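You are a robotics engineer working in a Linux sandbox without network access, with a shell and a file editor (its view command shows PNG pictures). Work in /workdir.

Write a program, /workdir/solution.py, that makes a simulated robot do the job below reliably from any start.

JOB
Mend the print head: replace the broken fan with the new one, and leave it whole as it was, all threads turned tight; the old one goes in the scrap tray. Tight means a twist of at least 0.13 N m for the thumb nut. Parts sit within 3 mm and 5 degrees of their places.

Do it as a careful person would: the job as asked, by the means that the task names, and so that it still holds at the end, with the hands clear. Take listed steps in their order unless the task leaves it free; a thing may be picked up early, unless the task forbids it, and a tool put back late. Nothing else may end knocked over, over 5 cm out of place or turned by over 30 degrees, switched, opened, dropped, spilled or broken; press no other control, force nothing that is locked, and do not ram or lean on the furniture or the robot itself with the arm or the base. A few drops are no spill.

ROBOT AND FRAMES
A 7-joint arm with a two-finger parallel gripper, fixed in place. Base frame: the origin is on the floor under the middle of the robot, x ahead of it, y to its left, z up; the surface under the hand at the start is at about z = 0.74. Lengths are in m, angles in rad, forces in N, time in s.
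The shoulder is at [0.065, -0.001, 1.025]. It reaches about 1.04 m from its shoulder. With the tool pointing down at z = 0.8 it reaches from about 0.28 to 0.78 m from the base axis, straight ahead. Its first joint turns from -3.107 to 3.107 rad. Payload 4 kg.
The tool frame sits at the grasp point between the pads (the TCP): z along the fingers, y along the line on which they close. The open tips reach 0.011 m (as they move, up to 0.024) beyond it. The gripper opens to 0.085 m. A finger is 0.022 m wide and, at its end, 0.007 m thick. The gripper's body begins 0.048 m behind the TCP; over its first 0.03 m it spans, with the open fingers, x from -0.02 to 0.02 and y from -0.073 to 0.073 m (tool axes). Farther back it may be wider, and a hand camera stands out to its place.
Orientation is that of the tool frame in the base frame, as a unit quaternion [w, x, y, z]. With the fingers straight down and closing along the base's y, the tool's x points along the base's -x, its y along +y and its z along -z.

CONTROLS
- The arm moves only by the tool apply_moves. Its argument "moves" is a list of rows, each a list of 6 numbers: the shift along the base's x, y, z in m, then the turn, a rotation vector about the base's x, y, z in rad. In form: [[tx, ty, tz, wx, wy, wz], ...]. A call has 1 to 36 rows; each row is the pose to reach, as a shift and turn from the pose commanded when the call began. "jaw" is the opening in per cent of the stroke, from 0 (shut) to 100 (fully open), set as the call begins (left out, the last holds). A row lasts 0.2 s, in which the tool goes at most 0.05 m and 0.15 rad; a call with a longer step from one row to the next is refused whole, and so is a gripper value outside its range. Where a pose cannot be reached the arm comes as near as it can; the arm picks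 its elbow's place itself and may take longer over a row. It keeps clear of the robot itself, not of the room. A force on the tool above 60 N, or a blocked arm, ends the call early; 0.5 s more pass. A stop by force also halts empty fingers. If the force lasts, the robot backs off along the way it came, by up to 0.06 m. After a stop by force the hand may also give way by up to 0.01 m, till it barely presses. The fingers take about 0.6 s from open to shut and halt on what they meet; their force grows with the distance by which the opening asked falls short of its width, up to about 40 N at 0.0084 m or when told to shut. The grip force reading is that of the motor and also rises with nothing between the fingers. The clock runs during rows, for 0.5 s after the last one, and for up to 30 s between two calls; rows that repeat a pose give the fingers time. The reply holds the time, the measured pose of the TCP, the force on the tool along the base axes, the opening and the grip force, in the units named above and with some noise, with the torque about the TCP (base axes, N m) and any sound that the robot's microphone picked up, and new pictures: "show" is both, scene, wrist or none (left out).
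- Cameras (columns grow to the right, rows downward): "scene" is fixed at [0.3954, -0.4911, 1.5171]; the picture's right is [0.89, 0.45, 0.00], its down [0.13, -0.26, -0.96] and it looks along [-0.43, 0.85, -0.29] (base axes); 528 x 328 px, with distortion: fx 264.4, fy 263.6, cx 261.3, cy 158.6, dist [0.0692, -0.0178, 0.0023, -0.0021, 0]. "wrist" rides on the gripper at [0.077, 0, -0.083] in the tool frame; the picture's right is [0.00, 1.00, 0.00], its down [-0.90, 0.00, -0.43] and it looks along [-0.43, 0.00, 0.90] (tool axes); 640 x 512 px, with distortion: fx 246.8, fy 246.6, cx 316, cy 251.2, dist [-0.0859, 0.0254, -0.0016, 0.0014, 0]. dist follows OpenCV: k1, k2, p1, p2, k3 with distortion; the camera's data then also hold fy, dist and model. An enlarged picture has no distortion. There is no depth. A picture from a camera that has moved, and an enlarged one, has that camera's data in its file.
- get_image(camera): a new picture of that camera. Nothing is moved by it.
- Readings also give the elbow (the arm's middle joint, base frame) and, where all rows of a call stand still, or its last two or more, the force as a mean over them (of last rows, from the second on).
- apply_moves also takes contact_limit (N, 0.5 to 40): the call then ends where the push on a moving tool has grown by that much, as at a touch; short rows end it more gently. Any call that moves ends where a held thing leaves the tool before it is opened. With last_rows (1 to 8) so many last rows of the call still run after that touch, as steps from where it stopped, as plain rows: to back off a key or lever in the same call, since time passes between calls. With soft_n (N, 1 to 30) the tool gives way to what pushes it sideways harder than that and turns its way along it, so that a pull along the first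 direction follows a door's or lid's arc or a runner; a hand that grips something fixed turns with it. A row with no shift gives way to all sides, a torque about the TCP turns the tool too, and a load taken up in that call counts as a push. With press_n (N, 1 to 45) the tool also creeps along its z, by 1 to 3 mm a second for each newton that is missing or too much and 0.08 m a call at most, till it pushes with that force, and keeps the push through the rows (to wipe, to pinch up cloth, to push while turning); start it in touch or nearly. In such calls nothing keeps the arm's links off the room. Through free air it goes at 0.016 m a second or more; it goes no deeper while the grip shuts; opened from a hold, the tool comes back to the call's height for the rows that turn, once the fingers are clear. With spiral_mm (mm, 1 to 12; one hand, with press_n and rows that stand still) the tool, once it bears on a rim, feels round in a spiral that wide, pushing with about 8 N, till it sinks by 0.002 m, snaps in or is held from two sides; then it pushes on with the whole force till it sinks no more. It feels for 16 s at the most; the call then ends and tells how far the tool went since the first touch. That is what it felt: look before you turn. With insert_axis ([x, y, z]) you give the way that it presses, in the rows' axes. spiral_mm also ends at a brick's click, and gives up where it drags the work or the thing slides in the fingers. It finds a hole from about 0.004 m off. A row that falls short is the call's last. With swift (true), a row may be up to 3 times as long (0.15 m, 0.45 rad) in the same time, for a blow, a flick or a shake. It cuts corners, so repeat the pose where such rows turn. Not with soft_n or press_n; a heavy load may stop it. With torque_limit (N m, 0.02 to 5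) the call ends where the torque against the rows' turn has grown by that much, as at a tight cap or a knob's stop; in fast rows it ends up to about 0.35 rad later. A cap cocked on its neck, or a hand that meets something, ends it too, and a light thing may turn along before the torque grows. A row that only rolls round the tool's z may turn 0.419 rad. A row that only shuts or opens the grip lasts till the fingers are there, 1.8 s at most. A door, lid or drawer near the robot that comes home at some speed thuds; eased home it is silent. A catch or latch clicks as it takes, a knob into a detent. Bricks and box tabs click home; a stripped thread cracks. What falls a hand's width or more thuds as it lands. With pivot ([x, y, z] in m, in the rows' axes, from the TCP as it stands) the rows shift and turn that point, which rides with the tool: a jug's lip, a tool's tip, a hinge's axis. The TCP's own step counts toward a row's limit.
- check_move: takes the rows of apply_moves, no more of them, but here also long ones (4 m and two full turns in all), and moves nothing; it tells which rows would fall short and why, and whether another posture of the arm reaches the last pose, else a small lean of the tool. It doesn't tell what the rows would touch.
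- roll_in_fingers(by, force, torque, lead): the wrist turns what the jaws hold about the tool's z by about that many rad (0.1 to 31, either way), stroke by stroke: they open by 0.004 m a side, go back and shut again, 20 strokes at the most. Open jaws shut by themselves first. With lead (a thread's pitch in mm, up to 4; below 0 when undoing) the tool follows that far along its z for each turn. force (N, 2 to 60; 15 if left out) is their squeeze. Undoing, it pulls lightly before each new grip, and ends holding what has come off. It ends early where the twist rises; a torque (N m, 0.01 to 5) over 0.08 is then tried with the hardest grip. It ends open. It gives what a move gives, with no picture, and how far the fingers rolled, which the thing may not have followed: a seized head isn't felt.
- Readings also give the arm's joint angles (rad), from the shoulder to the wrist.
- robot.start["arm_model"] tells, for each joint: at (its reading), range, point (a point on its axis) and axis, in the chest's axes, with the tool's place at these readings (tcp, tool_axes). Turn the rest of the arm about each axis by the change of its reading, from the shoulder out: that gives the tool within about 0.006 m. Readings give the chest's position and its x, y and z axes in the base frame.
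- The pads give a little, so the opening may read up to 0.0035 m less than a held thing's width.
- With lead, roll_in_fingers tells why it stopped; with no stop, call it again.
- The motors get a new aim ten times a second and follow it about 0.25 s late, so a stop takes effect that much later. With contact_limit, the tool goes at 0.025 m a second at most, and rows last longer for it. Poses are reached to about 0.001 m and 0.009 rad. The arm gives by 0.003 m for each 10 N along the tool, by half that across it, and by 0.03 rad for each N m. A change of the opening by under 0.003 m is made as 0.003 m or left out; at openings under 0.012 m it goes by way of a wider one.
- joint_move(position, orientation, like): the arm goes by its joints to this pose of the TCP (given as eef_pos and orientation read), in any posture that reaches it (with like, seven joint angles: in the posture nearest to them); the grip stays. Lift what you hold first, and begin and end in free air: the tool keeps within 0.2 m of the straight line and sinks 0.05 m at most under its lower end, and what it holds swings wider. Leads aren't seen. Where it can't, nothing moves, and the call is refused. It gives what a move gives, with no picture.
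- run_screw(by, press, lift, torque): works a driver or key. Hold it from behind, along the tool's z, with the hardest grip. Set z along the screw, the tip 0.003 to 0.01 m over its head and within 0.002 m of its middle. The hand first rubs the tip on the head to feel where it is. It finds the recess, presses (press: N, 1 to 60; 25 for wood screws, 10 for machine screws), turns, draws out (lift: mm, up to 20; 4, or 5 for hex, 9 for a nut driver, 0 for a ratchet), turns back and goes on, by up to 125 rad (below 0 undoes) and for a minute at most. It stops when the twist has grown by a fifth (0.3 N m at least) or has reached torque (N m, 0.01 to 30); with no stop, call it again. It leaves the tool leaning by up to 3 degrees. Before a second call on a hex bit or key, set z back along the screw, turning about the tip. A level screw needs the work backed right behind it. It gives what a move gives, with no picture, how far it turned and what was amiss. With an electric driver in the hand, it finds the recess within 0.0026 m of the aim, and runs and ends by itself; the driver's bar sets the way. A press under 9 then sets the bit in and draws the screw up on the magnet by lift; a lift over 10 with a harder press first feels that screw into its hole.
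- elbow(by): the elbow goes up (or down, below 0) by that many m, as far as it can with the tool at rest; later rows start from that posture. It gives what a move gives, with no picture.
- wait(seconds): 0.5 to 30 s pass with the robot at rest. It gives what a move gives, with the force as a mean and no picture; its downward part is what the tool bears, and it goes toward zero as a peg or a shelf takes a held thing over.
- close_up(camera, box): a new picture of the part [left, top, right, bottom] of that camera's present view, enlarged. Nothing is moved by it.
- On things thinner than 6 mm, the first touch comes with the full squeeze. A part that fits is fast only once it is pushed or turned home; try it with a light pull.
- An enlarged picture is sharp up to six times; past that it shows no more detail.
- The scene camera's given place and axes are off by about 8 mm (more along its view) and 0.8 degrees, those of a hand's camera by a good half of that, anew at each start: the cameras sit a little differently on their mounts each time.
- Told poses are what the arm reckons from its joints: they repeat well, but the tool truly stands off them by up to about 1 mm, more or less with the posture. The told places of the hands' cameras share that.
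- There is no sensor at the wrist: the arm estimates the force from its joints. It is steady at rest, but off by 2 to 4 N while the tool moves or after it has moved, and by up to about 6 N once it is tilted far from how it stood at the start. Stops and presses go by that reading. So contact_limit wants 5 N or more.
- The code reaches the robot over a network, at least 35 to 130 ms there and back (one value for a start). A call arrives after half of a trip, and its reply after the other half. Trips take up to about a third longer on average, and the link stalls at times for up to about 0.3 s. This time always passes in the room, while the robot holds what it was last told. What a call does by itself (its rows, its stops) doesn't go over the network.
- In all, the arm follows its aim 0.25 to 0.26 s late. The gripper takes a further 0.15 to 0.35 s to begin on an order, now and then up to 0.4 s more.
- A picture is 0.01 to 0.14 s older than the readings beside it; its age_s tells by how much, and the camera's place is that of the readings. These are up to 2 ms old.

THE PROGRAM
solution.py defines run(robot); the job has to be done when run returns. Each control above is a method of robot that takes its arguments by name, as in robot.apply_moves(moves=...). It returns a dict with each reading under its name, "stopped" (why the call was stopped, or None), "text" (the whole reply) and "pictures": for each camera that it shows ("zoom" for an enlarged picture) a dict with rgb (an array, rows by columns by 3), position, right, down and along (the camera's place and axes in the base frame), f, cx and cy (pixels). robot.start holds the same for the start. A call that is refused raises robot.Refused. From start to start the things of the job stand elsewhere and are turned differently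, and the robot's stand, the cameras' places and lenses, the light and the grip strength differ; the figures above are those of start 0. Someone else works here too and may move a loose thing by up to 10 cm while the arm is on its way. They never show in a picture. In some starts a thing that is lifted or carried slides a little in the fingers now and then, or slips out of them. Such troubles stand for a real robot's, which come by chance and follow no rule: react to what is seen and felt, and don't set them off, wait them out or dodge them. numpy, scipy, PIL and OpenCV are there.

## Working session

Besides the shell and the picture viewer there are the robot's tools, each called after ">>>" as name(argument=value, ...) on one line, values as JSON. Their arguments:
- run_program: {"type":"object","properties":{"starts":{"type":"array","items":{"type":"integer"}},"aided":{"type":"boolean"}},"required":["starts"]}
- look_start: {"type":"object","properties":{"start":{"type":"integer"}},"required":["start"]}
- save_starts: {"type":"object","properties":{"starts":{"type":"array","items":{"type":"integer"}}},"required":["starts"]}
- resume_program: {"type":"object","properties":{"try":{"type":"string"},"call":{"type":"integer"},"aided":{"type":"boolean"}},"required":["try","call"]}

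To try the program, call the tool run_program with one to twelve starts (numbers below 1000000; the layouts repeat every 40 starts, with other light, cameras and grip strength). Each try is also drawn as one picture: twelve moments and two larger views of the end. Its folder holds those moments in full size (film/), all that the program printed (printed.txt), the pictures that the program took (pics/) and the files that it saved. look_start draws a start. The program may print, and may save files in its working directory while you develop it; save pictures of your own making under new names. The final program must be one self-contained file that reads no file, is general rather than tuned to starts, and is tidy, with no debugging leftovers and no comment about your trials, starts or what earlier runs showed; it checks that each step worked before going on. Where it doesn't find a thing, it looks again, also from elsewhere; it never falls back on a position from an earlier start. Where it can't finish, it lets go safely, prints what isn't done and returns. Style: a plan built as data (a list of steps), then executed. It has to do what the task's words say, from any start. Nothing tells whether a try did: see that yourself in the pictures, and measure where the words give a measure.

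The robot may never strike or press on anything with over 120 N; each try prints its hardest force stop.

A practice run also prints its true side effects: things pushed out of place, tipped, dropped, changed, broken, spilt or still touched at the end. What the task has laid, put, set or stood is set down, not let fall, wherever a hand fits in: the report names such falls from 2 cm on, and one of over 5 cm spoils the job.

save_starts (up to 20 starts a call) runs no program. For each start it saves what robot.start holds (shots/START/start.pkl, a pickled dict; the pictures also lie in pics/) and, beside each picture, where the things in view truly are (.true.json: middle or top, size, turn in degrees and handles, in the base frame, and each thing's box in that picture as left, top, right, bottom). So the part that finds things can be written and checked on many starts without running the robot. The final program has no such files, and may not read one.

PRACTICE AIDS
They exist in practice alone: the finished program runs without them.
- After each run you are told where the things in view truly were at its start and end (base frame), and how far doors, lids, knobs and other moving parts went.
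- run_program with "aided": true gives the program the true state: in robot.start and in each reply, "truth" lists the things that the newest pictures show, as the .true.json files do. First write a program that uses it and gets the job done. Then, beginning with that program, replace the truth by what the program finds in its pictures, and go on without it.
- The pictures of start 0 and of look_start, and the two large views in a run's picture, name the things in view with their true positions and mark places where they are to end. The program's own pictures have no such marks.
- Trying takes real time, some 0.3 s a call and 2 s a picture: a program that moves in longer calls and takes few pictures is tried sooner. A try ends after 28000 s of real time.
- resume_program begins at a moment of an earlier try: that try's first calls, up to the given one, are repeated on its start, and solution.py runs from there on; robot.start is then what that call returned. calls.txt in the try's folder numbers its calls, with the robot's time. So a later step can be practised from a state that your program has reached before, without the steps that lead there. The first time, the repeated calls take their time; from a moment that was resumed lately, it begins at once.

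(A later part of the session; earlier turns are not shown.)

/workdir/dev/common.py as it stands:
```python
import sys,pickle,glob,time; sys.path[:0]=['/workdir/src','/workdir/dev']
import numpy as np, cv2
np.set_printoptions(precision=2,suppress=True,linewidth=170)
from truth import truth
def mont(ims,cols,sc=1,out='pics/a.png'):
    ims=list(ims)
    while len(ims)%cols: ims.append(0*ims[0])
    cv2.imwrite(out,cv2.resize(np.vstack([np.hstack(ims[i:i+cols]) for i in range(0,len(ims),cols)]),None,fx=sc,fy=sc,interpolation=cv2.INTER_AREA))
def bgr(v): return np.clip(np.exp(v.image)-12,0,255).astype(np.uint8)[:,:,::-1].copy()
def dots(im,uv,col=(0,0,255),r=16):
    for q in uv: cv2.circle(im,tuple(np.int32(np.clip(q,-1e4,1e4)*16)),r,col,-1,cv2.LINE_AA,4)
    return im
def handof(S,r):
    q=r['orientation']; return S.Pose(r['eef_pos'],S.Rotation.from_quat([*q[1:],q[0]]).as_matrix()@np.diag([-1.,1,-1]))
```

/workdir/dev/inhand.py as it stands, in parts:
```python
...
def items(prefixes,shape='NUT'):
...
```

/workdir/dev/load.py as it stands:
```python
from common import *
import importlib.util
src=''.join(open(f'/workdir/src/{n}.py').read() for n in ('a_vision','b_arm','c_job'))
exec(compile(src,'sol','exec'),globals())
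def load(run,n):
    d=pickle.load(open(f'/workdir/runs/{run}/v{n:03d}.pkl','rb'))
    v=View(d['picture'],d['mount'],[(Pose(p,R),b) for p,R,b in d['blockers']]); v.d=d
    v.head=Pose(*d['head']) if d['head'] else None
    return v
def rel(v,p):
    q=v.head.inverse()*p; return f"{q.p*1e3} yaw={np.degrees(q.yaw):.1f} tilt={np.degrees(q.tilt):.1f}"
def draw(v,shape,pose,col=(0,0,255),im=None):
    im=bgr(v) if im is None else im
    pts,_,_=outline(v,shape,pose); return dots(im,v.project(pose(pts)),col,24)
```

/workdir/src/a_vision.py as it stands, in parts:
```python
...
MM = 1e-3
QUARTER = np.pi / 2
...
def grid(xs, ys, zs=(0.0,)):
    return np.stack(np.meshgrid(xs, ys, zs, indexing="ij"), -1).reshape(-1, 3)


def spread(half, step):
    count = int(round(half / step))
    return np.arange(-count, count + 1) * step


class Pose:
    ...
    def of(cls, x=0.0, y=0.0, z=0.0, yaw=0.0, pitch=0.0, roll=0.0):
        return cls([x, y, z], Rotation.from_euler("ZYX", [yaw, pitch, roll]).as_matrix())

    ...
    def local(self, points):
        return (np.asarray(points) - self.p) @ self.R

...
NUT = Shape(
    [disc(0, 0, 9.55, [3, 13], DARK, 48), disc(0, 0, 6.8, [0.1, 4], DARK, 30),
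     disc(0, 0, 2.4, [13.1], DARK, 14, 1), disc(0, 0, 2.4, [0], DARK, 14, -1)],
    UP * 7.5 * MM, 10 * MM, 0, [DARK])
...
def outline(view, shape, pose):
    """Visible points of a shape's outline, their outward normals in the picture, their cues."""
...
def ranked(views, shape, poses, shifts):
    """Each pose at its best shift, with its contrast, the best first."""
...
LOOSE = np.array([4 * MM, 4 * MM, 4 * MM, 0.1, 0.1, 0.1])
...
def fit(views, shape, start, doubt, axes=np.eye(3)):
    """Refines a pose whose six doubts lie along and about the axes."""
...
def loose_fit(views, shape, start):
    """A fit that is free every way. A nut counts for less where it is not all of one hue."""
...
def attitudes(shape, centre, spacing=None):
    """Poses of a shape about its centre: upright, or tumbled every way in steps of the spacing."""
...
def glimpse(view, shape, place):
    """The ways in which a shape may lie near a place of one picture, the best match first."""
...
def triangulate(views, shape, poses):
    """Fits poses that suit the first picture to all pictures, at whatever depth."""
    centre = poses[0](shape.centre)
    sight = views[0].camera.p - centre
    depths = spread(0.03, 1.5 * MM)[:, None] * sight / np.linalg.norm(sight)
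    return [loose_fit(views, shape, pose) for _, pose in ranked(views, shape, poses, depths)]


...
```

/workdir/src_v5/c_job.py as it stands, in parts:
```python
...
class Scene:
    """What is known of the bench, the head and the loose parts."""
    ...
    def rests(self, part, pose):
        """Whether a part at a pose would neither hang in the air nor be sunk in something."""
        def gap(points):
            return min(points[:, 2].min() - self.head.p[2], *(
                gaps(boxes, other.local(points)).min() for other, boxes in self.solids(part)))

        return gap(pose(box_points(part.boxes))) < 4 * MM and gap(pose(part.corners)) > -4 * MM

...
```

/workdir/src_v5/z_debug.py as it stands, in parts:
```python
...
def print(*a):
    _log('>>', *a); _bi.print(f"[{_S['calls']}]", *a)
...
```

View /workdir/pics/a.png

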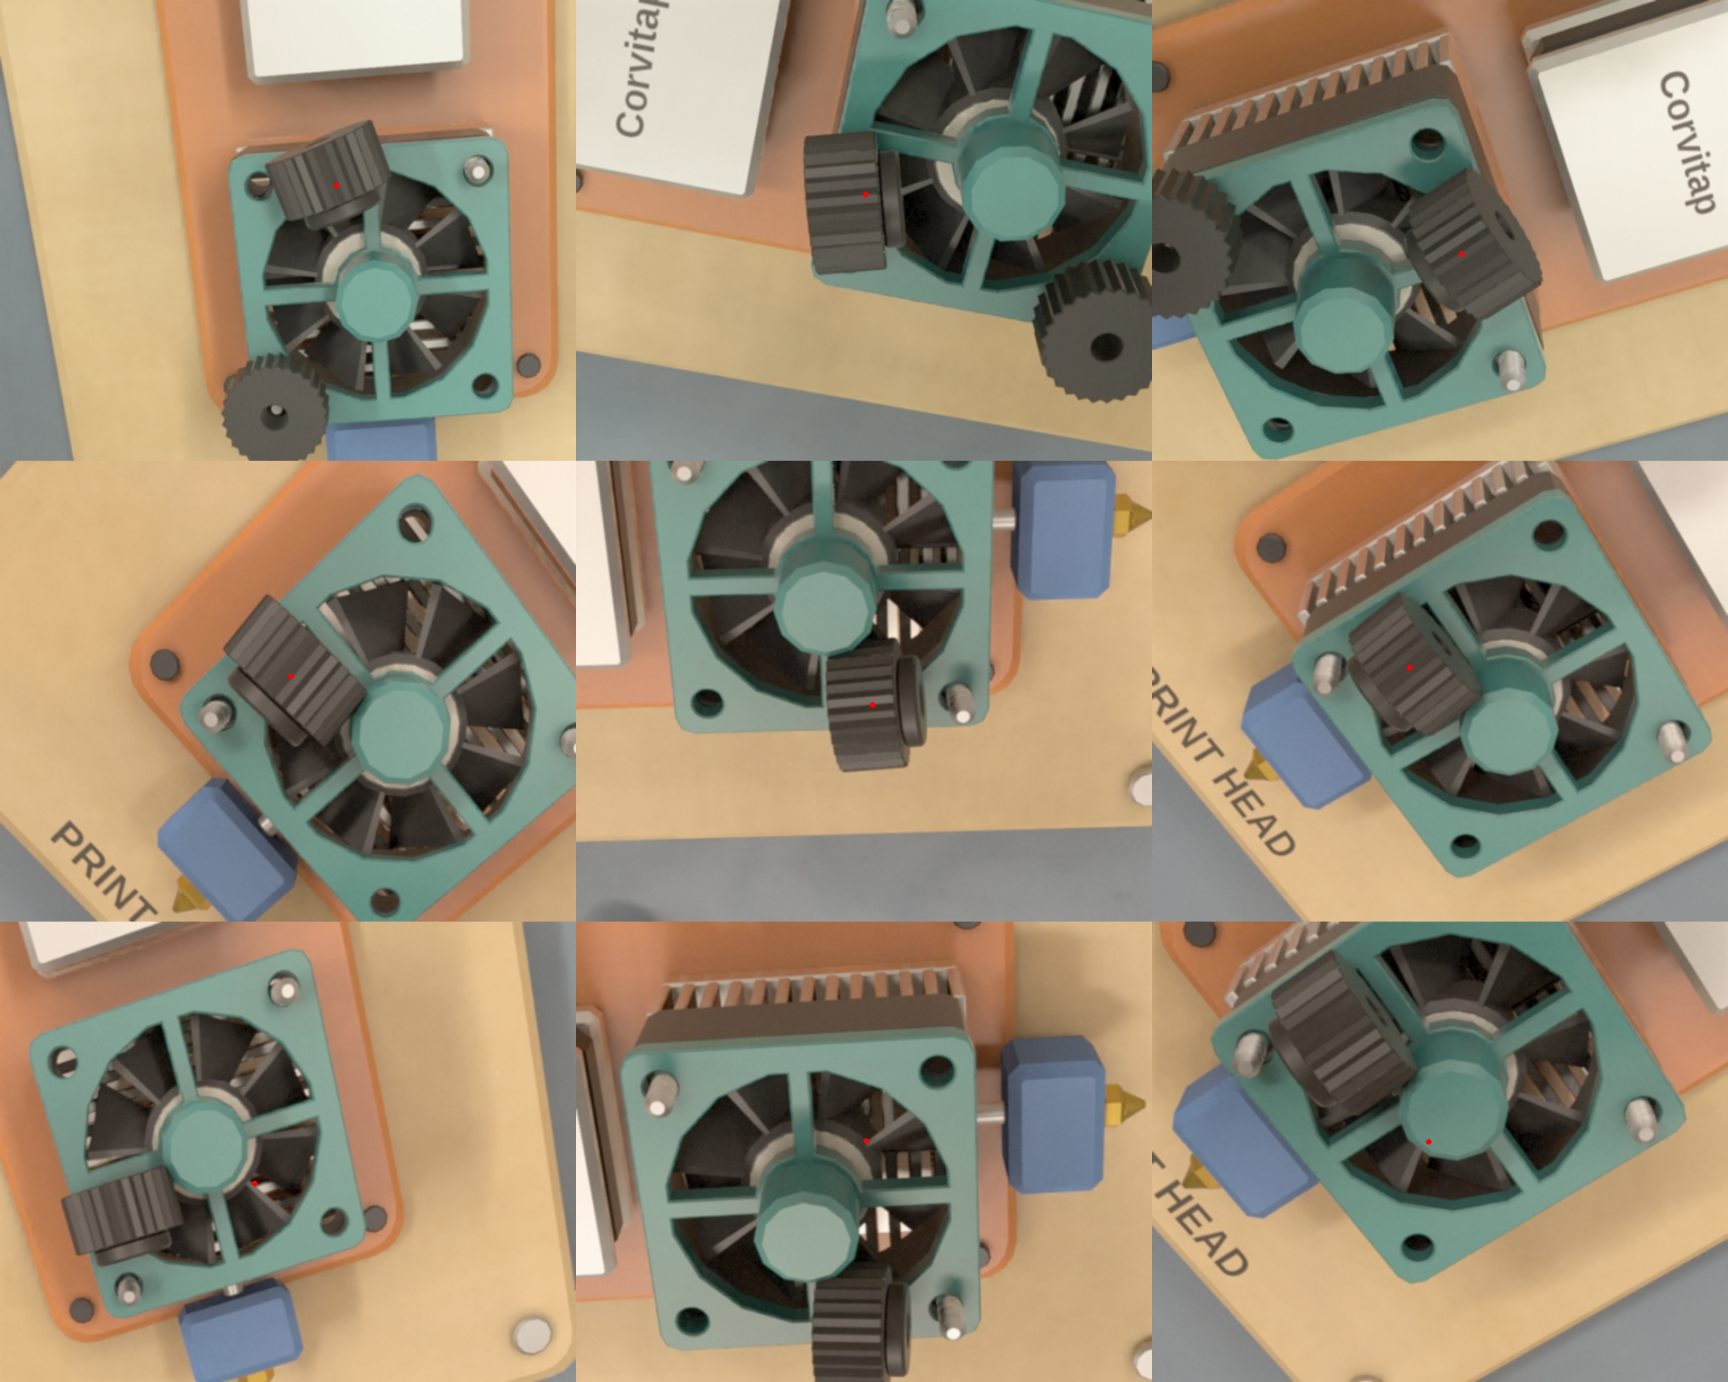

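```bash
cd /workdir && nproc && cat > dev/t34.py <<'E'
from load import *
import re,os,types
from multiprocessing import Pool
def cases():
    out=[]
    for run in sorted(os.listdir('runs')):
        if run[:3] not in('022','024','028','029','030') or not os.path.exists(f'runs/{run}/log.txt'): continue
        for l in open(f'runs/{run}/log.txt'):
            m=re.search(r'examine \[(.*?)\] (\w+) share=(\S+) merit=(\S+) \[(.*?)\] yaw=(\S+) tilt=(\S+) centre=\[(.*?)\] \| truth (.*)',l)
            if not m: continue
            ns=[int(x) for x in m[1].split(',')]
            if not os.path.exists(f'runs/{run}/g{ns[0]:03d}.pkl'): continue
            tr=[(np.array(x.split(','),float),float(t)) for x,t in re.findall(r'array\(\[(.*?)\]\), ([\d.]+)',m[9])]
            out.append((run,ns,m[2],float(m[3]),tr))
    return out
def scene_of(v):
    S=Scene(); S.head=v.head
    for k,(p,R,miss) in v.d['parts'].items(): S.parts[k].pose=Pose(p,R); S.parts[k].missing=miss
    return S
def one(c):
    run,ns,name,sh,tr=c; shape=globals()[name]; vs=[load(run,n) for n in ns]; S=scene_of(vs[-1])
    part=[p for p in S.parts.values() if p.shape is shape and p.missing]
    if not part: return None
    part=part[0]
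    place=pickle.load(open(f'runs/{run}/g{ns[0]:03d}.pkl','rb'))['place']
    key=lambda m: m.merit*(1 if S.rests(part,m.pose) else .6)+4*(m.pose.tilt<.1)
    t0=time.time(); m1=max(triangulate(vs,shape,[m.pose for m in glimpse(vs[0],shape,place)]),key=key); t1=time.time()
    shifts=grid(*[spread(6*MM,2*MM)]*3)
    poses=[p for _,p in ranked(vs,shape,attitudes(shape,m1.pose(shape.centre),.35),shifts)]
    m2=max([m1]+[loose_fit(vs,shape,p) for p in poses[:12]],key=key); t2=time.time()
    def err(m):
        c=S.head.local(m.pose(shape.centre))*1e3
        return min([(np.linalg.norm((t-c)[:2]),(t-c)[2],np.degrees(m.pose.tilt)-tl) for t,tl in tr]+[(99,0,0)])
    return run,ns,name,[(m.share,m.merit,S.rests(part,m.pose),*err(m),S.head.local(m.pose(shape.centre))[2]*1e3) for m in (m1,m2)],t1-t0,t2-t1
if __name__=='__main__':
    cv2.setNumThreads(1)
    cs=[c for c in cases() if c[2]=='NUT' and c[3]>.35]; print(len(cs))
    with Pool(4) as P:
        for r in P.imap(one,cs):
            if r: print(r[0][1:],r[1][0],' | '.join('sh %.2f me %3.0f rest %d  xy %4.1f dz %5.1f dt %4.0f z %2.0f'%x for x in r[3]),'%.1fs %.1fs'%r[4:],flush=True)
E
OMP_NUM_THREADS=1 python3 dev/t34.py
```

```text
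2
171
22_start1 25 sh 0.96 me 105 rest 1  xy  0.9 dz  -1.0 dt    0 z  8 | sh 0.96 me 105 rest 1  xy  0.9 dz  -1.0 dt    0 z  8 2.3s 2.8s
22_start1 37 sh 0.96 me 104 rest 1  xy  1.5 dz  -1.0 dt    2 z  8 | sh 0.97 me 106 rest 1  xy  1.4 dz  -1.0 dt    1 z  8 2.5s 2.8s
22_start3 24 sh 0.98 me 108 rest 1  xy  1.4 dz  -2.4 dt    0 z  9 | sh 0.98 me 108 rest 1  xy  1.4 dz  -2.4 dt    0 z  9 2.3s 2.8s
22_start5 21 sh 0.89 me  92 rest 1  xy  0.7 dz  -0.5 dt    1 z 75 | sh 0.90 me  94 rest 1  xy  0.8 dz  -0.5 dt    2 z 75 2.6s 2.7s
22_start7 20 sh 0.95 me 103 rest 1  xy  1.6 dz  -1.1 dt    1 z  8 | sh 0.95 me 103 rest 1  xy  1.6 dz  -1.1 dt    1 z  8 2.3s 2.6s
22_start7 34 sh 0.99 me 111 rest 1  xy  1.6 dz  -1.0 dt    0 z  8 | sh 1.00 me 112 rest 1  xy  1.6 dz  -1.0 dt    1 z  8 2.4s 2.9s
22_start8 20 sh 0.52 me  21 rest 1  xy  0.3 dz  -0.7 dt  -46 z 57 | sh 0.84 me  82 rest 1  xy  0.8 dz  -0.9 dt    0 z 57 2.1s 2.9s
24_start1 16 sh 1.00 me 112 rest 1  xy  1.0 dz  -1.2 dt    0 z  8 | sh 1.00 me 112 rest 1  xy  1.0 dz  -1.2 dt    0 z  8 2.4s 2.8s
24_start1 27 sh 0.97 me 106 rest 1  xy  0.8 dz  -0.6 dt    1 z  8 | sh 0.97 me 106 rest 1  xy  0.8 dz  -0.6 dt    1 z  8 2.4s 2.7s
24_start5 16 sh 0.87 me  88 rest 1  xy  0.6 dz  -0.2 dt    1 z 75 | sh 0.87 me  88 rest 1  xy  0.6 dz  -0.2 dt    1 z 75 2.4s 2.8s
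24_start5 71 sh 0.68 me  42 rest 1  xy  1.9 dz   1.7 dt   83 z 69 | sh 0.74 me  47 rest 1  xy  2.7 dz   4.4 dt  -14 z 66 2.1s 2.5s
24_start5 86 sh 0.96 me 105 rest 1  xy  1.2 dz  -1.5 dt    2 z  8 | sh 0.96 me 105 rest 1  xy  1.2 dz  -1.5 dt    2 z  8 2.4s 2.6s
24_start5 105 sh 0.52 me  27 rest 0  xy 99.0 dz   0.0 dt    0 z 63 | sh 0.52 me  27 rest 0  xy 99.0 dz   0.0 dt    0 z 63 1.9s 1.8s
24_start5 117 sh 0.62 me  19 rest 0  xy 99.0 dz   0.0 dt    0 z 63 | sh 0.58 me  29 rest 0  xy 99.0 dz   0.0 dt    0 z 65 1.7s 2.1s
24_start5 129 sh 0.33 me  15 rest 1  xy 99.0 dz   0.0 dt    0 z 66 | sh 0.33 me  15 rest 1  xy 99.0 dz   0.0 dt    0 z 66 2.0s 2.3s
24_start5 141 sh 0.56 me  25 rest 0  xy 99.0 dz   0.0 dt    0 z 64 | sh 0.65 me  28 rest 0  xy 99.0 dz   0.0 dt    0 z 60 2.0s 1.8s
24_start5 140 sh 0.27 me  14 rest 1  xy 99.0 dz   0.0 dt    0 z 71 | sh 0.56 me  26 rest 0  xy 99.0 dz   0.0 dt    0 z 65 1.9s 2.5s
24_start5 138 sh 0.30 me  14 rest 1  xy 99.0 dz   0.0 dt    0 z 72 | sh 0.38 me  19 rest 1  xy 99.0 dz   0.0 dt    0 z 70 2.1s 2.8s
24_start5 154 sh 0.49 me  20 rest 1  xy 99.0 dz   0.0 dt    0 z 66 | sh 0.61 me  30 rest 1  xy 99.0 dz   0.0 dt    0 z 67 1.9s 2.3s
24_start5 155 sh 0.46 me  23 rest 1  xy 99.0 dz   0.0 dt    0 z 66 | sh 0.46 me  23 rest 1  xy 99.0 dz   0.0 dt    0 z 66 1.9s 2.5s
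24_start5 170 sh 0.65 me  31 rest 0  xy 99.0 dz   0.0 dt    0 z 64 | sh 0.50 me  28 rest 1  xy 99.0 dz   0.0 dt    0 z 66 1.9s 2.2s
24_start5 171 sh 0.31 me  14 rest 1  xy 99.0 dz   0.0 dt    0 z 70 | sh 0.31 me  14 rest 1  xy 99.0 dz   0.0 dt    0 z 70 1.9s 2.6s
24_start5 184 sh 0.64 me  22 rest 0  xy 99.0 dz   0.0 dt    0 z 64 | sh 0.50 me  27 rest 1  xy 99.0 dz   0.0 dt    0 z 66 1.8s 2.2s
24_start5 194 sh 0.35 me  14 rest 1  xy 99.0 dz   0.0 dt    0 z 67 | sh 0.35 me  14 rest 1  xy 99.0 dz   0.0 dt    0 z 67 1.9s 2.3s
24_start5 206 sh 0.59 me  27 rest 0  xy 99.0 dz   0.0 dt    0 z 59 | sh 0.59 me  27 rest 0  xy 99.0 dz   0.0 dt    0 z 59 1.9s 1.6s
24_start5 215 sh 0.47 me  24 rest 0  xy 99.0 dz   0.0 dt    0 z 64 | sh 0.70 me  30 rest 0  xy 99.0 dz   0.0 dt    0 z 60 2.1s 2.3s
24_start5 227 sh 0.29 me  13 rest 1  xy 99.0 dz   0.0 dt    0 z 73 | sh 0.38 me  14 rest 1  xy 99.0 dz   0.0 dt    0 z 69 2.0s 3.0s
24_start5 237 sh 0.49 me  20 rest 0  xy 99.0 dz   0.0 dt    0 z 59 | sh 0.68 me  26 rest 0  xy 99.0 dz   0.0 dt    0 z 61 2.2s 1.4s
24_start5 241 sh 0.24 me  13 rest 1  xy 99.0 dz   0.0 dt    0 z 70 | sh 0.48 me  26 rest 1  xy 99.0 dz   0.0 dt    0 z 69 1.4s 3.1s
24_start5 254 sh 0.45 me  22 rest 1  xy 99.0 dz   0.0 dt    0 z 65 | sh 0.45 me  22 rest 1  xy 99.0 dz   0.0 dt    0 z 65 2.2s 2.2s
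24_start5 266 sh 0.54 me  23 rest 0  xy 99.0 dz   0.0 dt    0 z 62 | sh 0.54 me  23 rest 0  xy 99.0 dz   0.0 dt    0 z 62 2.7s 2.0s
24_start6 16 sh 0.83 me  79 rest 1  xy  2.3 dz   0.1 dt    0 z 11 | sh 0.83 me  79 rest 1  xy  2.3 dz   0.1 dt    0 z 11 2.3s 3.1s
24_start6 29 sh 0.89 me  92 rest 1  xy  1.3 dz  -2.0 dt    2 z  9 | sh 0.89 me  92 rest 1  xy  1.3 dz  -2.0 dt    2 z  9 2.6s 3.4s
24_start6 41 sh 0.84 me  83 rest 1  xy  1.3 dz  -1.5 dt    1 z  8 | sh 0.85 me  84 rest 1  xy  1.3 dz  -1.5 dt    2 z  8 2.4s 3.4s
24_start6 90 sh 0.82 me  79 rest 1  xy  1.2 dz  -1.7 dt    3 z  8 | sh 0.82 me  79 rest 1  xy  1.2 dz  -1.7 dt    3 z  8 2.4s 3.2s
24_start6 106 sh 0.81 me  76 rest 1  xy  1.1 dz   0.4 dt   -2 z  6 | sh 0.82 me  78 rest 1  xy  1.1 dz   0.4 dt   -2 z  6 2.8s 3.7s
24_start6 119 sh 0.87 me  86 rest 1  xy  1.9 dz  -0.2 dt   -0 z 11 | sh 0.87 me  87 rest 1  xy  1.9 dz  -0.1 dt   -0 z 11 3.0s 3.1s
24_start6 132 sh 0.90 me  93 rest 1  xy  1.0 dz  -1.7 dt    1 z  8 | sh 0.92 me  97 rest 1  xy  1.0 dz  -1.7 dt    1 z  8 2.6s 3.2s
24_start6 143 sh 0.88 me  89 rest 1  xy  1.0 dz  -1.8 dt    1 z  9 | sh 0.90 me  93 rest 1  xy  1.0 dz  -1.9 dt    1 z  9 2.5s 3.3s
24_start7 20 sh 0.91 me  96 rest 1  xy  2.3 dz  -1.4 dt    1 z  8 | sh 0.91 me  96 rest 1  xy  2.3 dz  -1.4 dt    1 z  8 2.5s 3.3s
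24_start7 59 sh 0.90 me  94 rest 1  xy  1.4 dz  -1.3 dt    2 z  8 | sh 0.91 me  95 rest 1  xy  1.4 dz  -1.3 dt    2 z  8 2.8s 3.0s
24_start7 73 sh 0.63 me  22 rest 0  xy 17.0 dz  11.2 dt  -90 z 59 | sh 0.63 me  22 rest 0  xy 17.0 dz  11.2 dt  -90 z 59 2.3s 1.3s
24_start7 76 sh 0.62 me  24 rest 0  xy 20.8 dz   7.4 dt    8 z 62 | sh 0.65 me  27 rest 0  xy 21.1 dz   7.4 dt   32 z 63 2.2s 2.2s
24_start7 77 sh 0.47 me  19 rest 0  xy 16.6 dz   9.9 dt  -18 z 60 | sh 0.47 me  19 rest 0  xy 16.6 dz   9.9 dt  -18 z 60 1.9s 1.9s
24_start7 88 sh 0.68 me  41 rest 1  xy  3.9 dz  -2.4 dt    1 z 72 | sh 0.68 me  41 rest 1  xy  3.9 dz  -2.4 dt    1 z 72 2.3s 3.4s
24_start7 101 sh 0.48 me  22 rest 0  xy 19.9 dz  11.3 dt   -4 z 59 | sh 0.48 me  22 rest 0  xy 19.9 dz  11.3 dt   -4 z 59 2.3s 1.6s
24_start7 97 sh 0.61 me  34 rest 1  xy  4.1 dz  -1.1 dt  -22 z 71 | sh 0.61 me  34 rest 1  xy  4.1 dz  -1.1 dt  -22 z 71 2.3s 2.9s
24_start7 114 sh 0.96 me 105 rest 1  xy  2.1 dz  -1.0 dt    0 z  8 | sh 0.96 me 105 rest 1  xy  2.1 dz  -1.0 dt    0 z  8 3.0s 4.3s
24_start7 125 sh 0.92 me  97 rest 1  xy  1.9 dz   0.3 dt   -0 z  7 | sh 0.92 me  97 rest 1  xy  1.9 dz   0.3 dt   -0 z  7 2.6s 4.0s
24_start7 135 sh 0.91 me  96 rest 1  xy  1.9 dz   0.4 dt   -2 z  7 | sh 0.94 me 100 rest 1  xy  1.9 dz   0.4 dt   -1 z  6 3.5s 4.1s
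24_start7 149 sh 0.97 me 105 rest 1  xy  2.5 dz   0.5 dt   -1 z 10 | sh 0.97 me 105 rest 1  xy  2.5 dz   0.5 dt   -1 z 10 3.6s 4.2s
24_start7 161 sh 0.96 me 104 rest 1  xy  2.1 dz  -0.8 dt    1 z  8 | sh 0.96 me 105 rest 1  xy  2.1 dz  -0.8 dt    1 z  8 3.2s 3.5s
24_start7 175 sh 0.59 me  31 rest 1  xy  5.1 dz  -2.5 dt   44 z 73 | sh 0.59 me  31 rest 1  xy  5.1 dz  -2.5 dt   44 z 73 2.6s 3.4s
24_start7 198 sh 0.56 me  19 rest 0  xy 18.7 dz   9.8 dt   34 z 61 | sh 0.48 me  24 rest 0  xy 20.8 dz   6.7 dt  -48 z 64 2.9s 1.9s
24_start7 196 sh 0.43 me   6 rest 0  xy 99.0 dz   0.0 dt    0 z 15 | sh 0.49 me   9 rest 0  xy 99.0 dz   0.0 dt    0 z 14 2.2s 2.0s
24_start7 199 sh 0.37 me  13 rest 1  xy 28.3 dz   4.9 dt   13 z 66 | sh 0.37 me  13 rest 1  xy 28.3 dz   4.9 dt   13 z 66 2.3s 2.3s
24_start7 211 sh 0.55 me  18 rest 0  xy 21.7 dz   8.6 dt   10 z 62 | sh 0.55 me  18 rest 0  xy 21.7 dz   8.6 dt   10 z 62 2.2s 1.8s
24_start7 223 sh 0.66 me  38 rest 1  xy  3.5 dz  -0.6 dt   -5 z 72 | sh 0.69 me  47 rest 1  xy  3.5 dz  -0.6 dt   -6 z 72 2.2s 2.6s
24_start7 237 sh 0.99 me 111 rest 1  xy  2.1 dz  -1.1 dt    0 z  8 | sh 0.99 me 111 rest 1  xy  2.1 dz  -1.1 dt    0 z  8 2.4s 2.8s
24_start7 252 sh 0.77 me  67 rest 1  xy  1.8 dz   1.3 dt    7 z 72 | sh 0.80 me  72 rest 1  xy  1.8 dz   1.4 dt    7 z 72 2.1s 2.8s
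24_start7 263 sh 0.74 me  62 rest 1  xy  1.6 dz   1.5 dt    9 z 71 | sh 0.77 me  67 rest 1  xy  1.7 dz   1.6 dt    8 z 71 2.1s 2.9s
24_start7 276 sh 0.91 me  94 rest 1  xy  2.2 dz   0.7 dt   -1 z 10 | sh 0.91 me  94 rest 1  xy  2.2 dz   0.7 dt   -1 z 10 2.3s 3.0s
24_start7 289 sh 0.90 me  93 rest 1  xy  1.9 dz  -0.8 dt    1 z  8 | sh 0.90 me  93 rest 1  xy  1.9 dz  -0.8 dt    1 z  8 2.2s 3.0s
24_start7 302 sh 0.97 me  73 rest 0  xy  1.6 dz  -0.4 dt    1 z 71 | sh 0.97 me  73 rest 0  xy  1.6 dz  -0.4 dt    1 z 71 2.2s 2.1s
24_start7 315 sh 0.49 me  16 rest 0  xy 36.1 dz  10.5 dt   74 z 60 | sh 0.57 me  18 rest 0  xy 30.8 dz   9.9 dt  165 z 61 2.2s 1.8s
24_start7 316 sh 0.46 me  16 rest 0  xy 31.7 dz  11.0 dt   94 z 60 | sh 0.46 me  16 rest 0  xy 31.7 dz  11.0 dt   94 z 60 2.2s 1.7s
24_start7 313 sh 0.53 me  14 rest 1  xy 13.1 dz   5.4 dt  145 z 66 | sh 0.69 me  25 rest 0  xy 11.7 dz   8.2 dt  135 z 63 2.0s 2.4s
24_start7 327 sh 0.28 me   8 rest 0  xy 35.0 dz   5.3 dt  130 z 66 | sh 0.73 me  30 rest 0  xy 32.2 dz   9.1 dt  151 z 62 2.8s 4.0s
24_start7 326 sh 0.63 me  21 rest 0  xy 46.8 dz   9.5 dt   41 z 61 | sh 0.63 me  21 rest 0  xy 46.8 dz   9.5 dt   41 z 61 2.7s 2.3s
24_start7 331 sh 0.44 me  16 rest 0  xy 49.4 dz   8.7 dt   12 z 62 | sh 0.62 me  24 rest 0  xy 49.1 dz  12.3 dt  130 z 59 2.9s 3.5s
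24_start7 343 sh 0.57 me  19 rest 0  xy 47.1 dz   8.8 dt   71 z 62 | sh 0.57 me  19 rest 0  xy 47.1 dz   8.8 dt   71 z 62 2.1s 2.9s
24_start7 360 sh 0.29 me   9 rest 1  xy 17.3 dz   2.6 dt    5 z 68 | sh 0.29 me   9 rest 1  xy 17.3 dz   2.6 dt    5 z 68 3.2s 2.8s
24_start7 356 sh 0.17 me   3 rest 1  xy 40.3 dz   4.4 dt   90 z 66 | sh 0.32 me  10 rest 0  xy 34.2 dz   6.1 dt  140 z 65 3.8s 4.3s
24_start7 371 sh 0.50 me  18 rest 1  xy 15.6 dz   2.8 dt  162 z 68 | sh 0.50 me  18 rest 1  xy 15.6 dz   2.8 dt  162 z 68 3.5s 3.7s
24_start7 388 sh 0.40 me  10 rest 1  xy 17.1 dz   1.1 dt   97 z 70 | sh 0.47 me  14 rest 1  xy 16.2 dz   1.9 dt  168 z 69 2.7s 3.1s
24_start7 384 sh 0.45 me  17 rest 0  xy 34.1 dz  11.4 dt   75 z 60 | sh 0.45 me  17 rest 0  xy 34.1 dz  11.4 dt   75 z 60 3.7s 1.7s
24_start7 385 sh 0.46 me  20 rest 0  xy 31.2 dz   5.8 dt  120 z 65 | sh 0.46 me  20 rest 0  xy 31.2 dz   5.8 dt  120 z 65 2.2s 2.9s
24_start7 396 sh 0.35 me  17 rest 0  xy 34.5 dz  12.7 dt   80 z 58 | sh 0.64 me  29 rest 0  xy 31.5 dz   8.6 dt  159 z 62 2.4s 1.4s
24_start7 397 sh 0.52 me  17 rest 0  xy 46.7 dz  10.8 dt   43 z 60 | sh 0.70 me  27 rest 0  xy 40.2 dz   9.9 dt  147 z 61 3.0s 2.8s
24_start7 410 sh 0.29 me  14 rest 0  xy 33.1 dz  14.9 dt   86 z 56 | sh 0.29 me  14 rest 0  xy 33.1 dz  14.9 dt   86 z 56 2.1s 1.1s
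24_start7 411 sh 0.44 me  14 rest 1  xy 15.8 dz   1.8 dt  169 z 69 | sh 0.44 me  14 rest 1  xy 15.8 dz   1.8 dt  169 z 69 2.5s 3.4s
24_start7 409 sh 0.29 me  10 rest 1  xy 37.1 dz   1.8 dt   93 z 69 | sh 0.64 me  20 rest 0  xy 31.1 dz   7.7 dt  111 z 63 3.0s 3.2s
24_start7 423 sh 0.39 me  11 rest 0  xy 38.8 dz   6.7 dt   83 z 64 | sh 0.36 me  18 rest 0  xy 36.9 dz   6.3 dt  148 z 65 2.9s 2.6s
24_start7 425 sh 0.47 me  19 rest 0  xy 49.9 dz   8.6 dt   15 z 62 | sh 0.47 me  19 rest 0  xy 49.9 dz   8.6 dt   15 z 62 2.1s 2.8s
24_start7 427 sh 0.53 me  17 rest 0  xy 40.1 dz  10.1 dt  158 z 61 | sh 0.53 me  17 rest 0  xy 40.1 dz  10.1 dt  158 z 61 1.9s 2.0s
24_start7 438 sh 0.61 me  21 rest 0  xy 42.9 dz   9.5 dt   13 z 61 | sh 0.61 me  21 rest 0  xy 42.9 dz   9.5 dt   13 z 61 2.2s 2.2s
24_start7 441 sh 0.53 me  15 rest 0  xy 12.0 dz   5.1 dt  139 z 66 | sh 0.59 me  17 rest 0  xy 12.5 dz   5.7 dt  125 z 65 2.2s 2.1s
24_start7 455 sh 0.34 me  16 rest 1  xy 17.5 dz   1.4 dt  174 z 69 | sh 0.34 me  16 rest 1  xy 17.5 dz   1.4 dt  174 z 69 2.4s 2.7s
24_start7 463 sh 0.70 me  27 rest 0  xy 33.1 dz  10.3 dt  145 z 61 | sh 0.57 me  30 rest 0  xy 31.5 dz   8.6 dt  157 z 62 2.5s 2.5s
24_start7 464 sh 0.18 me   5 rest 1  xy 45.0 dz  -1.0 dt  110 z 72 | sh 0.20 me   5 rest 1  xy 46.1 dz  -0.4 dt  103 z 71 2.6s 3.7s
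24_start7 460 sh 0.51 me  26 rest 0  xy 30.1 dz   7.7 dt  156 z 63 | sh 0.51 me  26 rest 0  xy 30.1 dz   7.7 dt  156 z 63 2.6s 2.8s
24_start7 483 sh 0.36 me  10 rest 1  xy 19.4 dz   0.2 dt   16 z 71 | sh 0.43 me  14 rest 1  xy 16.2 dz   0.8 dt  171 z 70 2.2s 2.8s
24_start7 484 sh 0.43 me  19 rest 0  xy 38.3 dz   6.9 dt  127 z 64 | sh 0.43 me  19 rest 0  xy 38.3 dz   6.9 dt  127 z 64 2.5s 2.3s
24_start7 481 sh 0.54 me  13 rest 0  xy 36.4 dz  11.4 dt    2 z 60 | sh 0.54 me  13 rest 0  xy 36.4 dz  11.4 dt    2 z 60 2.7s 1.6s
24_start7 498 sh 0.62 me  20 rest 0  xy 32.4 dz  10.9 dt  167 z 60 | sh 0.47 me  18 rest 1  xy 31.1 dz   6.5 dt  156 z 64 2.7s 1.5s
24_start7 495 sh 0.61 me  24 rest 0  xy 37.4 dz   8.7 dt   94 z 62 | sh 0.44 me  18 rest 1  xy 31.5 dz   5.9 dt  155 z 65 2.5s 2.0s
24_start7 509 sh 0.61 me  23 rest 0  xy 33.9 dz   8.2 dt  138 z 63 | sh 0.61 me  23 rest 0  xy 33.9 dz   8.2 dt  138 z 63 2.0s 1.7s
24_start7 510 sh 0.50 me  11 rest 0  xy 33.3 dz   8.8 dt   73 z 62 | sh 0.57 me  19 rest 0  xy 39.9 dz  10.7 dt  132 z 60 2.2s 1.8s
24_start7 508 sh 0.49 me  15 rest 0  xy 14.2 dz   3.7 dt   43 z 67 | sh 0.63 me  19 rest 0  xy 11.8 dz   8.3 dt  135 z 63 2.1s 2.1s
24_start7 521 sh 0.64 me  21 rest 0  xy 32.8 dz   9.3 dt  158 z 62 | sh 0.64 me  21 rest 0  xy 32.8 dz   9.3 dt  158 z 62 2.0s 1.5s
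24_start7 536 sh 0.34 me  11 rest 1  xy 38.8 dz   4.5 dt  111 z 66 | sh 0.34 me  11 rest 1  xy 38.8 dz   4.5 dt  111 z 66 2.0s 2.4s
24_start7 532 sh 0.52 me  16 rest 1  xy 17.5 dz   3.8 dt   94 z 67 | sh 0.52 me  16 rest 1  xy 17.5 dz   3.8 dt   94 z 67 1.9s 2.3s
24_start7 535 sh 0.36 me  11 rest 0  xy 24.4 dz  11.3 dt   88 z 60 | sh 0.36 me  11 rest 0  xy 24.4 dz  11.3 dt   88 z 60 2.0s 1.5s
24_start7 549 sh 0.48 me  15 rest 0  xy 38.3 dz   7.6 dt   72 z 63 | sh 0.48 me  15 rest 0  xy 38.3 dz   7.6 dt   72 z 63 1.8s 1.9s
24_start8 20 sh 0.96 me  93 rest 1  xy  0.8 dz   0.2 dt   -0 z 58 | sh 0.96 me  93 rest 1  xy  0.8 dz   0.2 dt   -0 z 58 2.6s 3.4s
24_start8 52 sh 0.84 me  80 rest 1  xy  1.3 dz   0.3 dt   -0 z 11 | sh 0.85 me  83 rest 1  xy  1.2 dz   0.3 dt   -0 z 11 2.7s 3.1s
24_start8 63 sh 0.75 me  59 rest 1  xy  0.4 dz   0.9 dt   -0 z 10 | sh 0.77 me  62 rest 1  xy  0.4 dz   0.9 dt   -0 z 10 2.5s 3.1s
24_start8 76 sh 0.94 me  99 rest 1  xy  1.0 dz   0.9 dt   -0 z 10 | sh 0.94 me  99 rest 1  xy  1.0 dz   0.9 dt   -0 z 10 2.5s 3.1s
28_start0 22 sh 0.96 me 104 rest 1  xy  1.2 dz  -1.7 dt    0 z  9 | sh 0.96 me 104 rest 1  xy  1.2 dz  -1.7 dt    0 z  9 2.5s 3.0s
28_start11 18 sh 1.00 me 112 rest 1  xy  2.2 dz  -0.8 dt    1 z  8 | sh 1.00 me 112 rest 1  xy  2.2 dz  -0.8 dt    1 z  8 2.4s 3.0s
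28_start11 28 sh 0.98 me 109 rest 1  xy  2.1 dz  -0.6 dt    1 z 26 | sh 0.98 me 109 rest 1  xy  2.1 dz  -0.6 dt    1 z 26 2.5s 3.0s
28_start12 16 sh 0.97 me 107 rest 1  xy  1.0 dz  -1.8 dt    1 z  8 | sh 0.98 me 108 rest 1  xy  1.0 dz  -1.7 dt    1 z  8 2.3s 2.9s
28_start18 16 sh 0.94 me 100 rest 1  xy  1.0 dz  -2.0 dt    1 z  8 | sh 0.95 me 103 rest 1  xy  1.0 dz  -2.0 dt    1 z  8 2.4s 3.0s
28_start18 30 sh 0.92 me  98 rest 1  xy  0.9 dz  -1.6 dt    1 z  8 | sh 0.92 me  98 rest 1  xy  0.9 dz  -1.6 dt    1 z  8 2.6s 2.9s
28_start20 16 sh 0.91 me  96 rest 1  xy  0.8 dz  -2.9 dt    1 z 26 | sh 0.91 me  96 rest 1  xy  0.8 dz  -2.9 dt    1 z 26 2.3s 2.9s
28_start20 30 sh 0.91 me  95 rest 1  xy  0.9 dz  -2.0 dt    1 z 74 | sh 0.91 me  95 rest 1  xy  0.9 dz  -2.0 dt    1 z 74 2.6s 2.8s
28_start22 17 sh 0.88 me  81 rest 1  xy  1.3 dz   0.7 dt   -0 z 10 | sh 0.88 me  81 rest 1  xy  1.3 dz   0.7 dt   -0 z 10 2.3s 2.8s
28_start22 29 sh 1.00 me 112 rest 1  xy  0.3 dz  -1.6 dt    0 z  8 | sh 1.00 me 112 rest 1  xy  0.3 dz  -1.6 dt    0 z  8 2.3s 2.6s
28_start23 17 sh 0.94 me 101 rest 1  xy  1.7 dz   0.8 dt   -1 z  6 | sh 0.95 me 102 rest 1  xy  1.6 dz   0.9 dt   -1 z  6 2.4s 2.8s
28_start23 29 sh 0.90 me  92 rest 1  xy  1.0 dz   0.1 dt   -0 z 11 | sh 0.93 me  97 rest 1  xy  1.1 dz   0.1 dt   -0 z 11 2.3s 2.7s
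28_start23 46 sh 0.88 me  88 rest 1  xy  2.5 dz   0.4 dt    0 z 10 | sh 0.89 me  89 rest 1  xy  2.5 dz   0.4 dt    0 z 10 2.5s 3.4s
28_start4 44 sh 0.87 me  88 rest 1  xy  0.9 dz  -1.7 dt    1 z  8 | sh 0.87 me  88 rest 1  xy  0.9 dz  -1.7 dt    1 z  8 2.8s 3.3s
30_start12 44 sh 0.62 me  24 rest 0  xy 24.6 dz  13.5 dt  -22 z 59 | sh 0.62 me  24 rest 0  xy 24.6 dz  13.5 dt  -22 z 59 2.1s 1.4s
30_start12 54 sh 0.57 me  18 rest 1  xy  7.4 dz   7.3 dt  -14 z 65 | sh 0.58 me  26 rest 1  xy  0.8 dz  -0.7 dt   -8 z 73 2.0s 2.6s
30_start12 51 sh 0.53 me  22 rest 1  xy  3.5 dz  -5.4 dt  -25 z 78 | sh 0.81 me  60 rest 1  xy  0.5 dz  -0.1 dt   -2 z 73 1.9s 2.6s
30_start12 66 sh 0.60 me  31 rest 1  xy  4.4 dz  -2.8 dt  -19 z 75 | sh 0.71 me  48 rest 1  xy  0.8 dz  -1.3 dt   -6 z 74 2.1s 2.7s
30_start12 72 sh 0.59 me  31 rest 1  xy  3.1 dz  -6.3 dt  -11 z 79 | sh 0.83 me  66 rest 1  xy  0.7 dz  -0.2 dt   -5 z 73 2.1s 2.8s
30_start12 68 sh 0.48 me  20 rest 0  xy 26.8 dz  14.3 dt  -15 z 58 | sh 0.48 me  20 rest 0  xy 26.8 dz  14.3 dt  -15 z 58 2.0s 1.1s
30_start12 95 sh 0.46 me  17 rest 1  xy  0.3 dz   1.6 dt  -54 z 71 | sh 0.66 me  38 rest 1  xy  0.5 dz  -0.1 dt   -2 z 73 2.0s 2.5s
30_start12 102 sh 0.42 me  13 rest 0  xy 24.6 dz  25.5 dt   19 z 47 | sh 0.59 me  17 rest 0  xy 25.2 dz  21.2 dt  -11 z 51 1.5s 1.9s
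30_start12 108 sh 0.65 me  38 rest 1  xy  3.0 dz  -4.6 dt  -30 z 77 | sh 0.80 me  58 rest 1  xy  0.5 dz  -0.5 dt   -3 z 73 2.0s 2.6s
30_start12 120 sh 0.51 me  18 rest 1  xy  5.2 dz  -3.1 dt  -22 z 76 | sh 0.81 me  61 rest 1  xy  0.5 dz  -0.5 dt   -3 z 73 1.8s 3.1s
30_start12 134 sh 0.46 me  13 rest 0  xy 16.7 dz  11.8 dt  -35 z 61 | sh 0.57 me  19 rest 0  xy 17.3 dz  11.6 dt   22 z 61 2.0s 1.8s
30_start12 155 sh 0.65 me  37 rest 1  xy  0.6 dz  -0.2 dt   -3 z 73 | sh 0.65 me  37 rest 1  xy  0.6 dz  -0.2 dt   -3 z 73 2.0s 2.8s
30_start12 166 sh 0.40 me  19 rest 1  xy 14.7 dz   2.1 dt  -71 z 70 | sh 0.40 me  19 rest 1  xy 14.7 dz   2.1 dt  -71 z 70 1.6s 2.4s
30_start12 169 sh 0.29 me   9 rest 1  xy 24.9 dz   4.2 dt  -33 z 68 | sh 0.35 me  17 rest 0  xy 23.6 dz   6.8 dt  -48 z 66 1.9s 2.5s
30_start12 186 sh 0.49 me  12 rest 0  xy 12.2 dz  13.3 dt  -62 z 59 | sh 0.63 me  22 rest 0  xy  7.3 dz  11.7 dt   37 z 61 2.2s 2.0s
30_start12 181 sh 0.40 me  12 rest 0  xy 28.5 dz   9.3 dt   -4 z 63 | sh 0.53 me  25 rest 0  xy 23.8 dz   9.6 dt   54 z 63 1.9s 2.4s
30_start12 207 sh 0.61 me  32 rest 1  xy  0.7 dz  -0.8 dt   -6 z 73 | sh 0.64 me  35 rest 1  xy  0.7 dz  -0.5 dt   -6 z 73 2.3s 3.2s
30_start12 220 sh 0.87 me  86 rest 1  xy  1.0 dz   0.7 dt   -0 z 10 | sh 0.87 me  86 rest 1  xy  1.0 dz   0.7 dt   -0 z 10 2.5s 3.4s
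30_start12 234 sh 0.96 me 105 rest 1  xy  0.2 dz  -1.3 dt    0 z  8 | sh 0.96 me 105 rest 1  xy  0.2 dz  -1.3 dt    0 z  8 3.7s 3.5s
30_start23 62 sh 0.53 me  23 rest 1  xy  4.3 dz  -0.1 dt  -36 z 73 | sh 0.55 me  26 rest 1  xy  4.9 dz   6.3 dt   39 z 66 3.1s 3.6s
30_start23 61 sh 0.59 me  22 rest 0  xy 15.3 dz  11.3 dt   36 z 61 | sh 0.59 me  22 rest 0  xy 15.3 dz  11.3 dt   36 z 61 3.4s 1.9s
30_start23 64 sh 0.41 me  16 rest 0  xy 31.5 dz  13.3 dt   -7 z 59 | sh 0.41 me  16 rest 0  xy 31.5 dz  13.3 dt   -7 z 59 2.0s 1.6s
30_start23 77 sh 0.52 me  21 rest 1  xy  5.2 dz   1.6 dt  -24 z 71 | sh 0.56 me  26 rest 1  xy  5.0 dz   1.1 dt   22 z 71 1.7s 2.9s
30_start23 74 sh 0.30 me   7 rest 1  xy 19.9 dz  -1.7 dt  144 z 71 | sh 0.36 me  11 rest 0  xy 14.8 dz   8.8 dt  105 z 61 2.3s 2.4s
30_start23 85 sh 0.48 me  12 rest 0  xy 11.5 dz   8.2 dt  134 z 61 | sh 0.48 me  12 rest 0  xy 11.5 dz   8.2 dt  134 z 61 2.0s 1.7s
30_start23 99 sh 0.51 me  20 rest 1  xy  3.6 dz   0.6 dt  -22 z 72 | sh 0.53 me  23 rest 1  xy  1.6 dz   3.0 dt    3 z 69 2.2s 2.8s
30_start23 98 sh 0.51 me  18 rest 1  xy  1.2 dz   4.6 dt  -19 z 68 | sh 0.52 me  23 rest 1  xy  0.7 dz   1.0 dt  -17 z 71 2.4s 3.5s
30_start23 104 sh 0.52 me  19 rest 1  xy  2.4 dz   1.5 dt    7 z 71 | sh 0.53 me  24 rest 1  xy  1.0 dz   0.2 dt   85 z 72 2.6s 3.7s
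30_start23 119 sh 0.55 me  28 rest 1  xy  3.7 dz   4.0 dt   27 z 68 | sh 0.55 me  28 rest 1  xy  3.7 dz   4.0 dt   27 z 68 2.0s 3.4s
30_start23 117 sh 0.48 me  20 rest 0  xy 15.9 dz  12.9 dt   28 z 59 | sh 0.48 me  20 rest 0  xy 15.9 dz  12.9 dt   28 z 59 1.9s 1.8s
30_start23 132 sh 0.48 me  18 rest 0  xy 29.5 dz  13.0 dt  -14 z 59 | sh 0.48 me  18 rest 0  xy 29.5 dz  13.0 dt  -14 z 59 2.0s 1.9s
30_start23 152 sh 0.55 me  29 rest 1  xy  3.5 dz   4.1 dt  -80 z 68 | sh 0.63 me  39 rest 1  xy  3.5 dz   1.9 dt    1 z 71 2.7s 2.8s
30_start23 155 sh 0.60 me  31 rest 1  xy  5.4 dz   0.7 dt   -0 z 72 | sh 0.62 me  39 rest 1  xy  2.8 dz  -5.9 dt  -24 z 78 2.5s 2.8s
30_start23 153 sh 0.52 me  14 rest 0  xy 10.6 dz   4.1 dt  138 z 65 | sh 0.56 me  20 rest 0  xy 10.5 dz   3.1 dt  132 z 66 2.1s 2.0s
30_start23 173 sh 0.56 me  26 rest 1  xy  3.4 dz   1.6 dt   -0 z 71 | sh 0.56 me  26 rest 1  xy  3.4 dz   1.6 dt   -0 z 71 2.1s 2.8s
30_start23 172 sh 0.52 me  19 rest 1  xy  5.0 dz   0.1 dt    1 z 72 | sh 0.51 me  21 rest 1  xy  5.3 dz   0.9 dt  -21 z 72 2.0s 2.7s
30_start23 171 sh 0.56 me  16 rest 0  xy 15.5 dz  11.5 dt   16 z 58 | sh 0.56 me  16 rest 0  xy 15.5 dz  11.5 dt   16 z 58 1.9s 1.7s
30_start23 182 sh 0.10 me  -6 rest 0  xy 99.0 dz   0.0 dt    0 z -1 | sh 0.09 me  -5 rest 0  xy 99.0 dz   0.0 dt    0 z -8 2.2s 1.4s
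30_start23 200 sh 0.47 me  14 rest 1  xy  5.5 dz   1.5 dt  -25 z 71 | sh 0.53 me  27 rest 1  xy  5.3 dz   1.1 dt  -24 z 71 2.0s 2.7s
30_start23 197 sh 0.52 me  13 rest 0  xy 11.2 dz   4.2 dt  137 z 65 | sh 0.58 me  16 rest 0  xy 12.3 dz   4.1 dt   51 z 65 2.1s 2.2s
30_start26 18 sh 1.00 me 112 rest 1  xy  0.6 dz  -1.2 dt    1 z  8 | sh 1.00 me 112 rest 1  xy  0.6 dz  -1.2 dt    1 z  8 2.3s 2.8s
30_start27 18 sh 0.98 me 109 rest 1  xy  0.9 dz  -1.4 dt    0 z  8 | sh 0.98 me 109 rest 1  xy  0.9 dz  -1.4 dt    0 z  8 2.2s 2.8s
30_start27 28 sh 0.98 me 109 rest 1  xy  0.4 dz  -1.4 dt    0 z  8 | sh 0.98 me 109 rest 1  xy  0.4 dz  -1.4 dt    0 z  8 2.2s 2.7s
30_start29 16 sh 0.77 me  69 rest 1  xy  0.3 dz  -2.2 dt    0 z  8 | sh 0.77 me  70 rest 1  xy  0.3 dz  -2.1 dt    1 z  8 2.2s 2.7s
30_start30 16 sh 0.82 me  71 rest 1  xy  2.0 dz   1.0 dt   -0 z 10 | sh 0.82 me  74 rest 1  xy  2.0 dz   1.0 dt   -0 z 10 2.2s 2.7s
30_start30 27 sh 0.95 me 100 rest 1  xy  2.1 dz   0.0 dt   -1 z 11 | sh 0.95 me 100 rest 1  xy  2.1 dz   0.0 dt   -1 z 11 2.2s 2.8s
30_start30 40 sh 0.99 me 111 rest 1  xy  0.9 dz  -1.7 dt    1 z  9 | sh 1.00 me 112 rest 1  xy  0.9 dz  -1.7 dt    1 z  9 2.1s 1.9s
30_start30 50 sh 0.84 me  80 rest 1  xy  0.8 dz  -1.6 dt    1 z  8 | sh 0.84 me  80 rest 1  xy  0.8 dz  -1.6 dt    1 z  8 1.9s 2.0s
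30_start31 18 sh 0.94 me 101 rest 1  xy  0.8 dz  -1.4 dt    1 z  8 | sh 0.94 me 101 rest 1  xy  0.8 dz  -1.4 dt    1 z  8 1.9s 1.6s
```

```bash
cd /workdir && cat > dev/t35.py <<'E'
from t34 import *
ims=[]
for ns in ((62,65,66),(77,79,80),(99,106,107),(152,159,160)):
    vs=[load('030_start23',n) for n in ns]; H=vs[0].head; best=[]
    for yaw in np.arange(0,6.28,.2):
        p=H*Pose.of(-4.9e-3,20e-3,72.4e-3,yaw,QUARTER)*Pose.of(0,0,-6.5e-3)
        best.append(loose_fit(vs,NUT,p))
    m=max(best,key=lambda m:m.merit); raw=fit(vs,NUT,m.pose,LOOSE)
    print(ns,round(m.share,2),round(m.merit),'raw',round(raw.share,2),rel(vs[0],m.pose),H.local(m.pose(NUT.centre))*1e3,[len(outline(v,NUT,m.pose)[0]) for v in vs])
    ims+=[draw(v,NUT,m.pose) for v in vs]
mont(ims[:6],3,0.9)
E
python3 dev/t35.py
```

```text
(62, 65, 66) 0.63 37 raw 0.66 [-3.93 14.99 73.56] yaw=106.9 tilt=89.5 [-6.12 22.16 73.63] [54, 54, 52]
(77, 79, 80) 0.59 30 raw 0.66 [-2.84 14.66 74.48] yaw=112.4 tilt=91.8 [-5.68 21.6  74.24] [54, 54, 51]
(99, 106, 107) 0.81 70 raw 0.58 [-3.95 15.11 73.31] yaw=107.0 tilt=89.9 [-6.14 22.28 73.33] [64, 55, 51]
(152, 159, 160) 0.79 61 raw 0.81 [-3.7  14.97 73.47] yaw=106.8 tilt=89.0 [-5.87 22.15 73.6 ] [53, 54, 52]
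```

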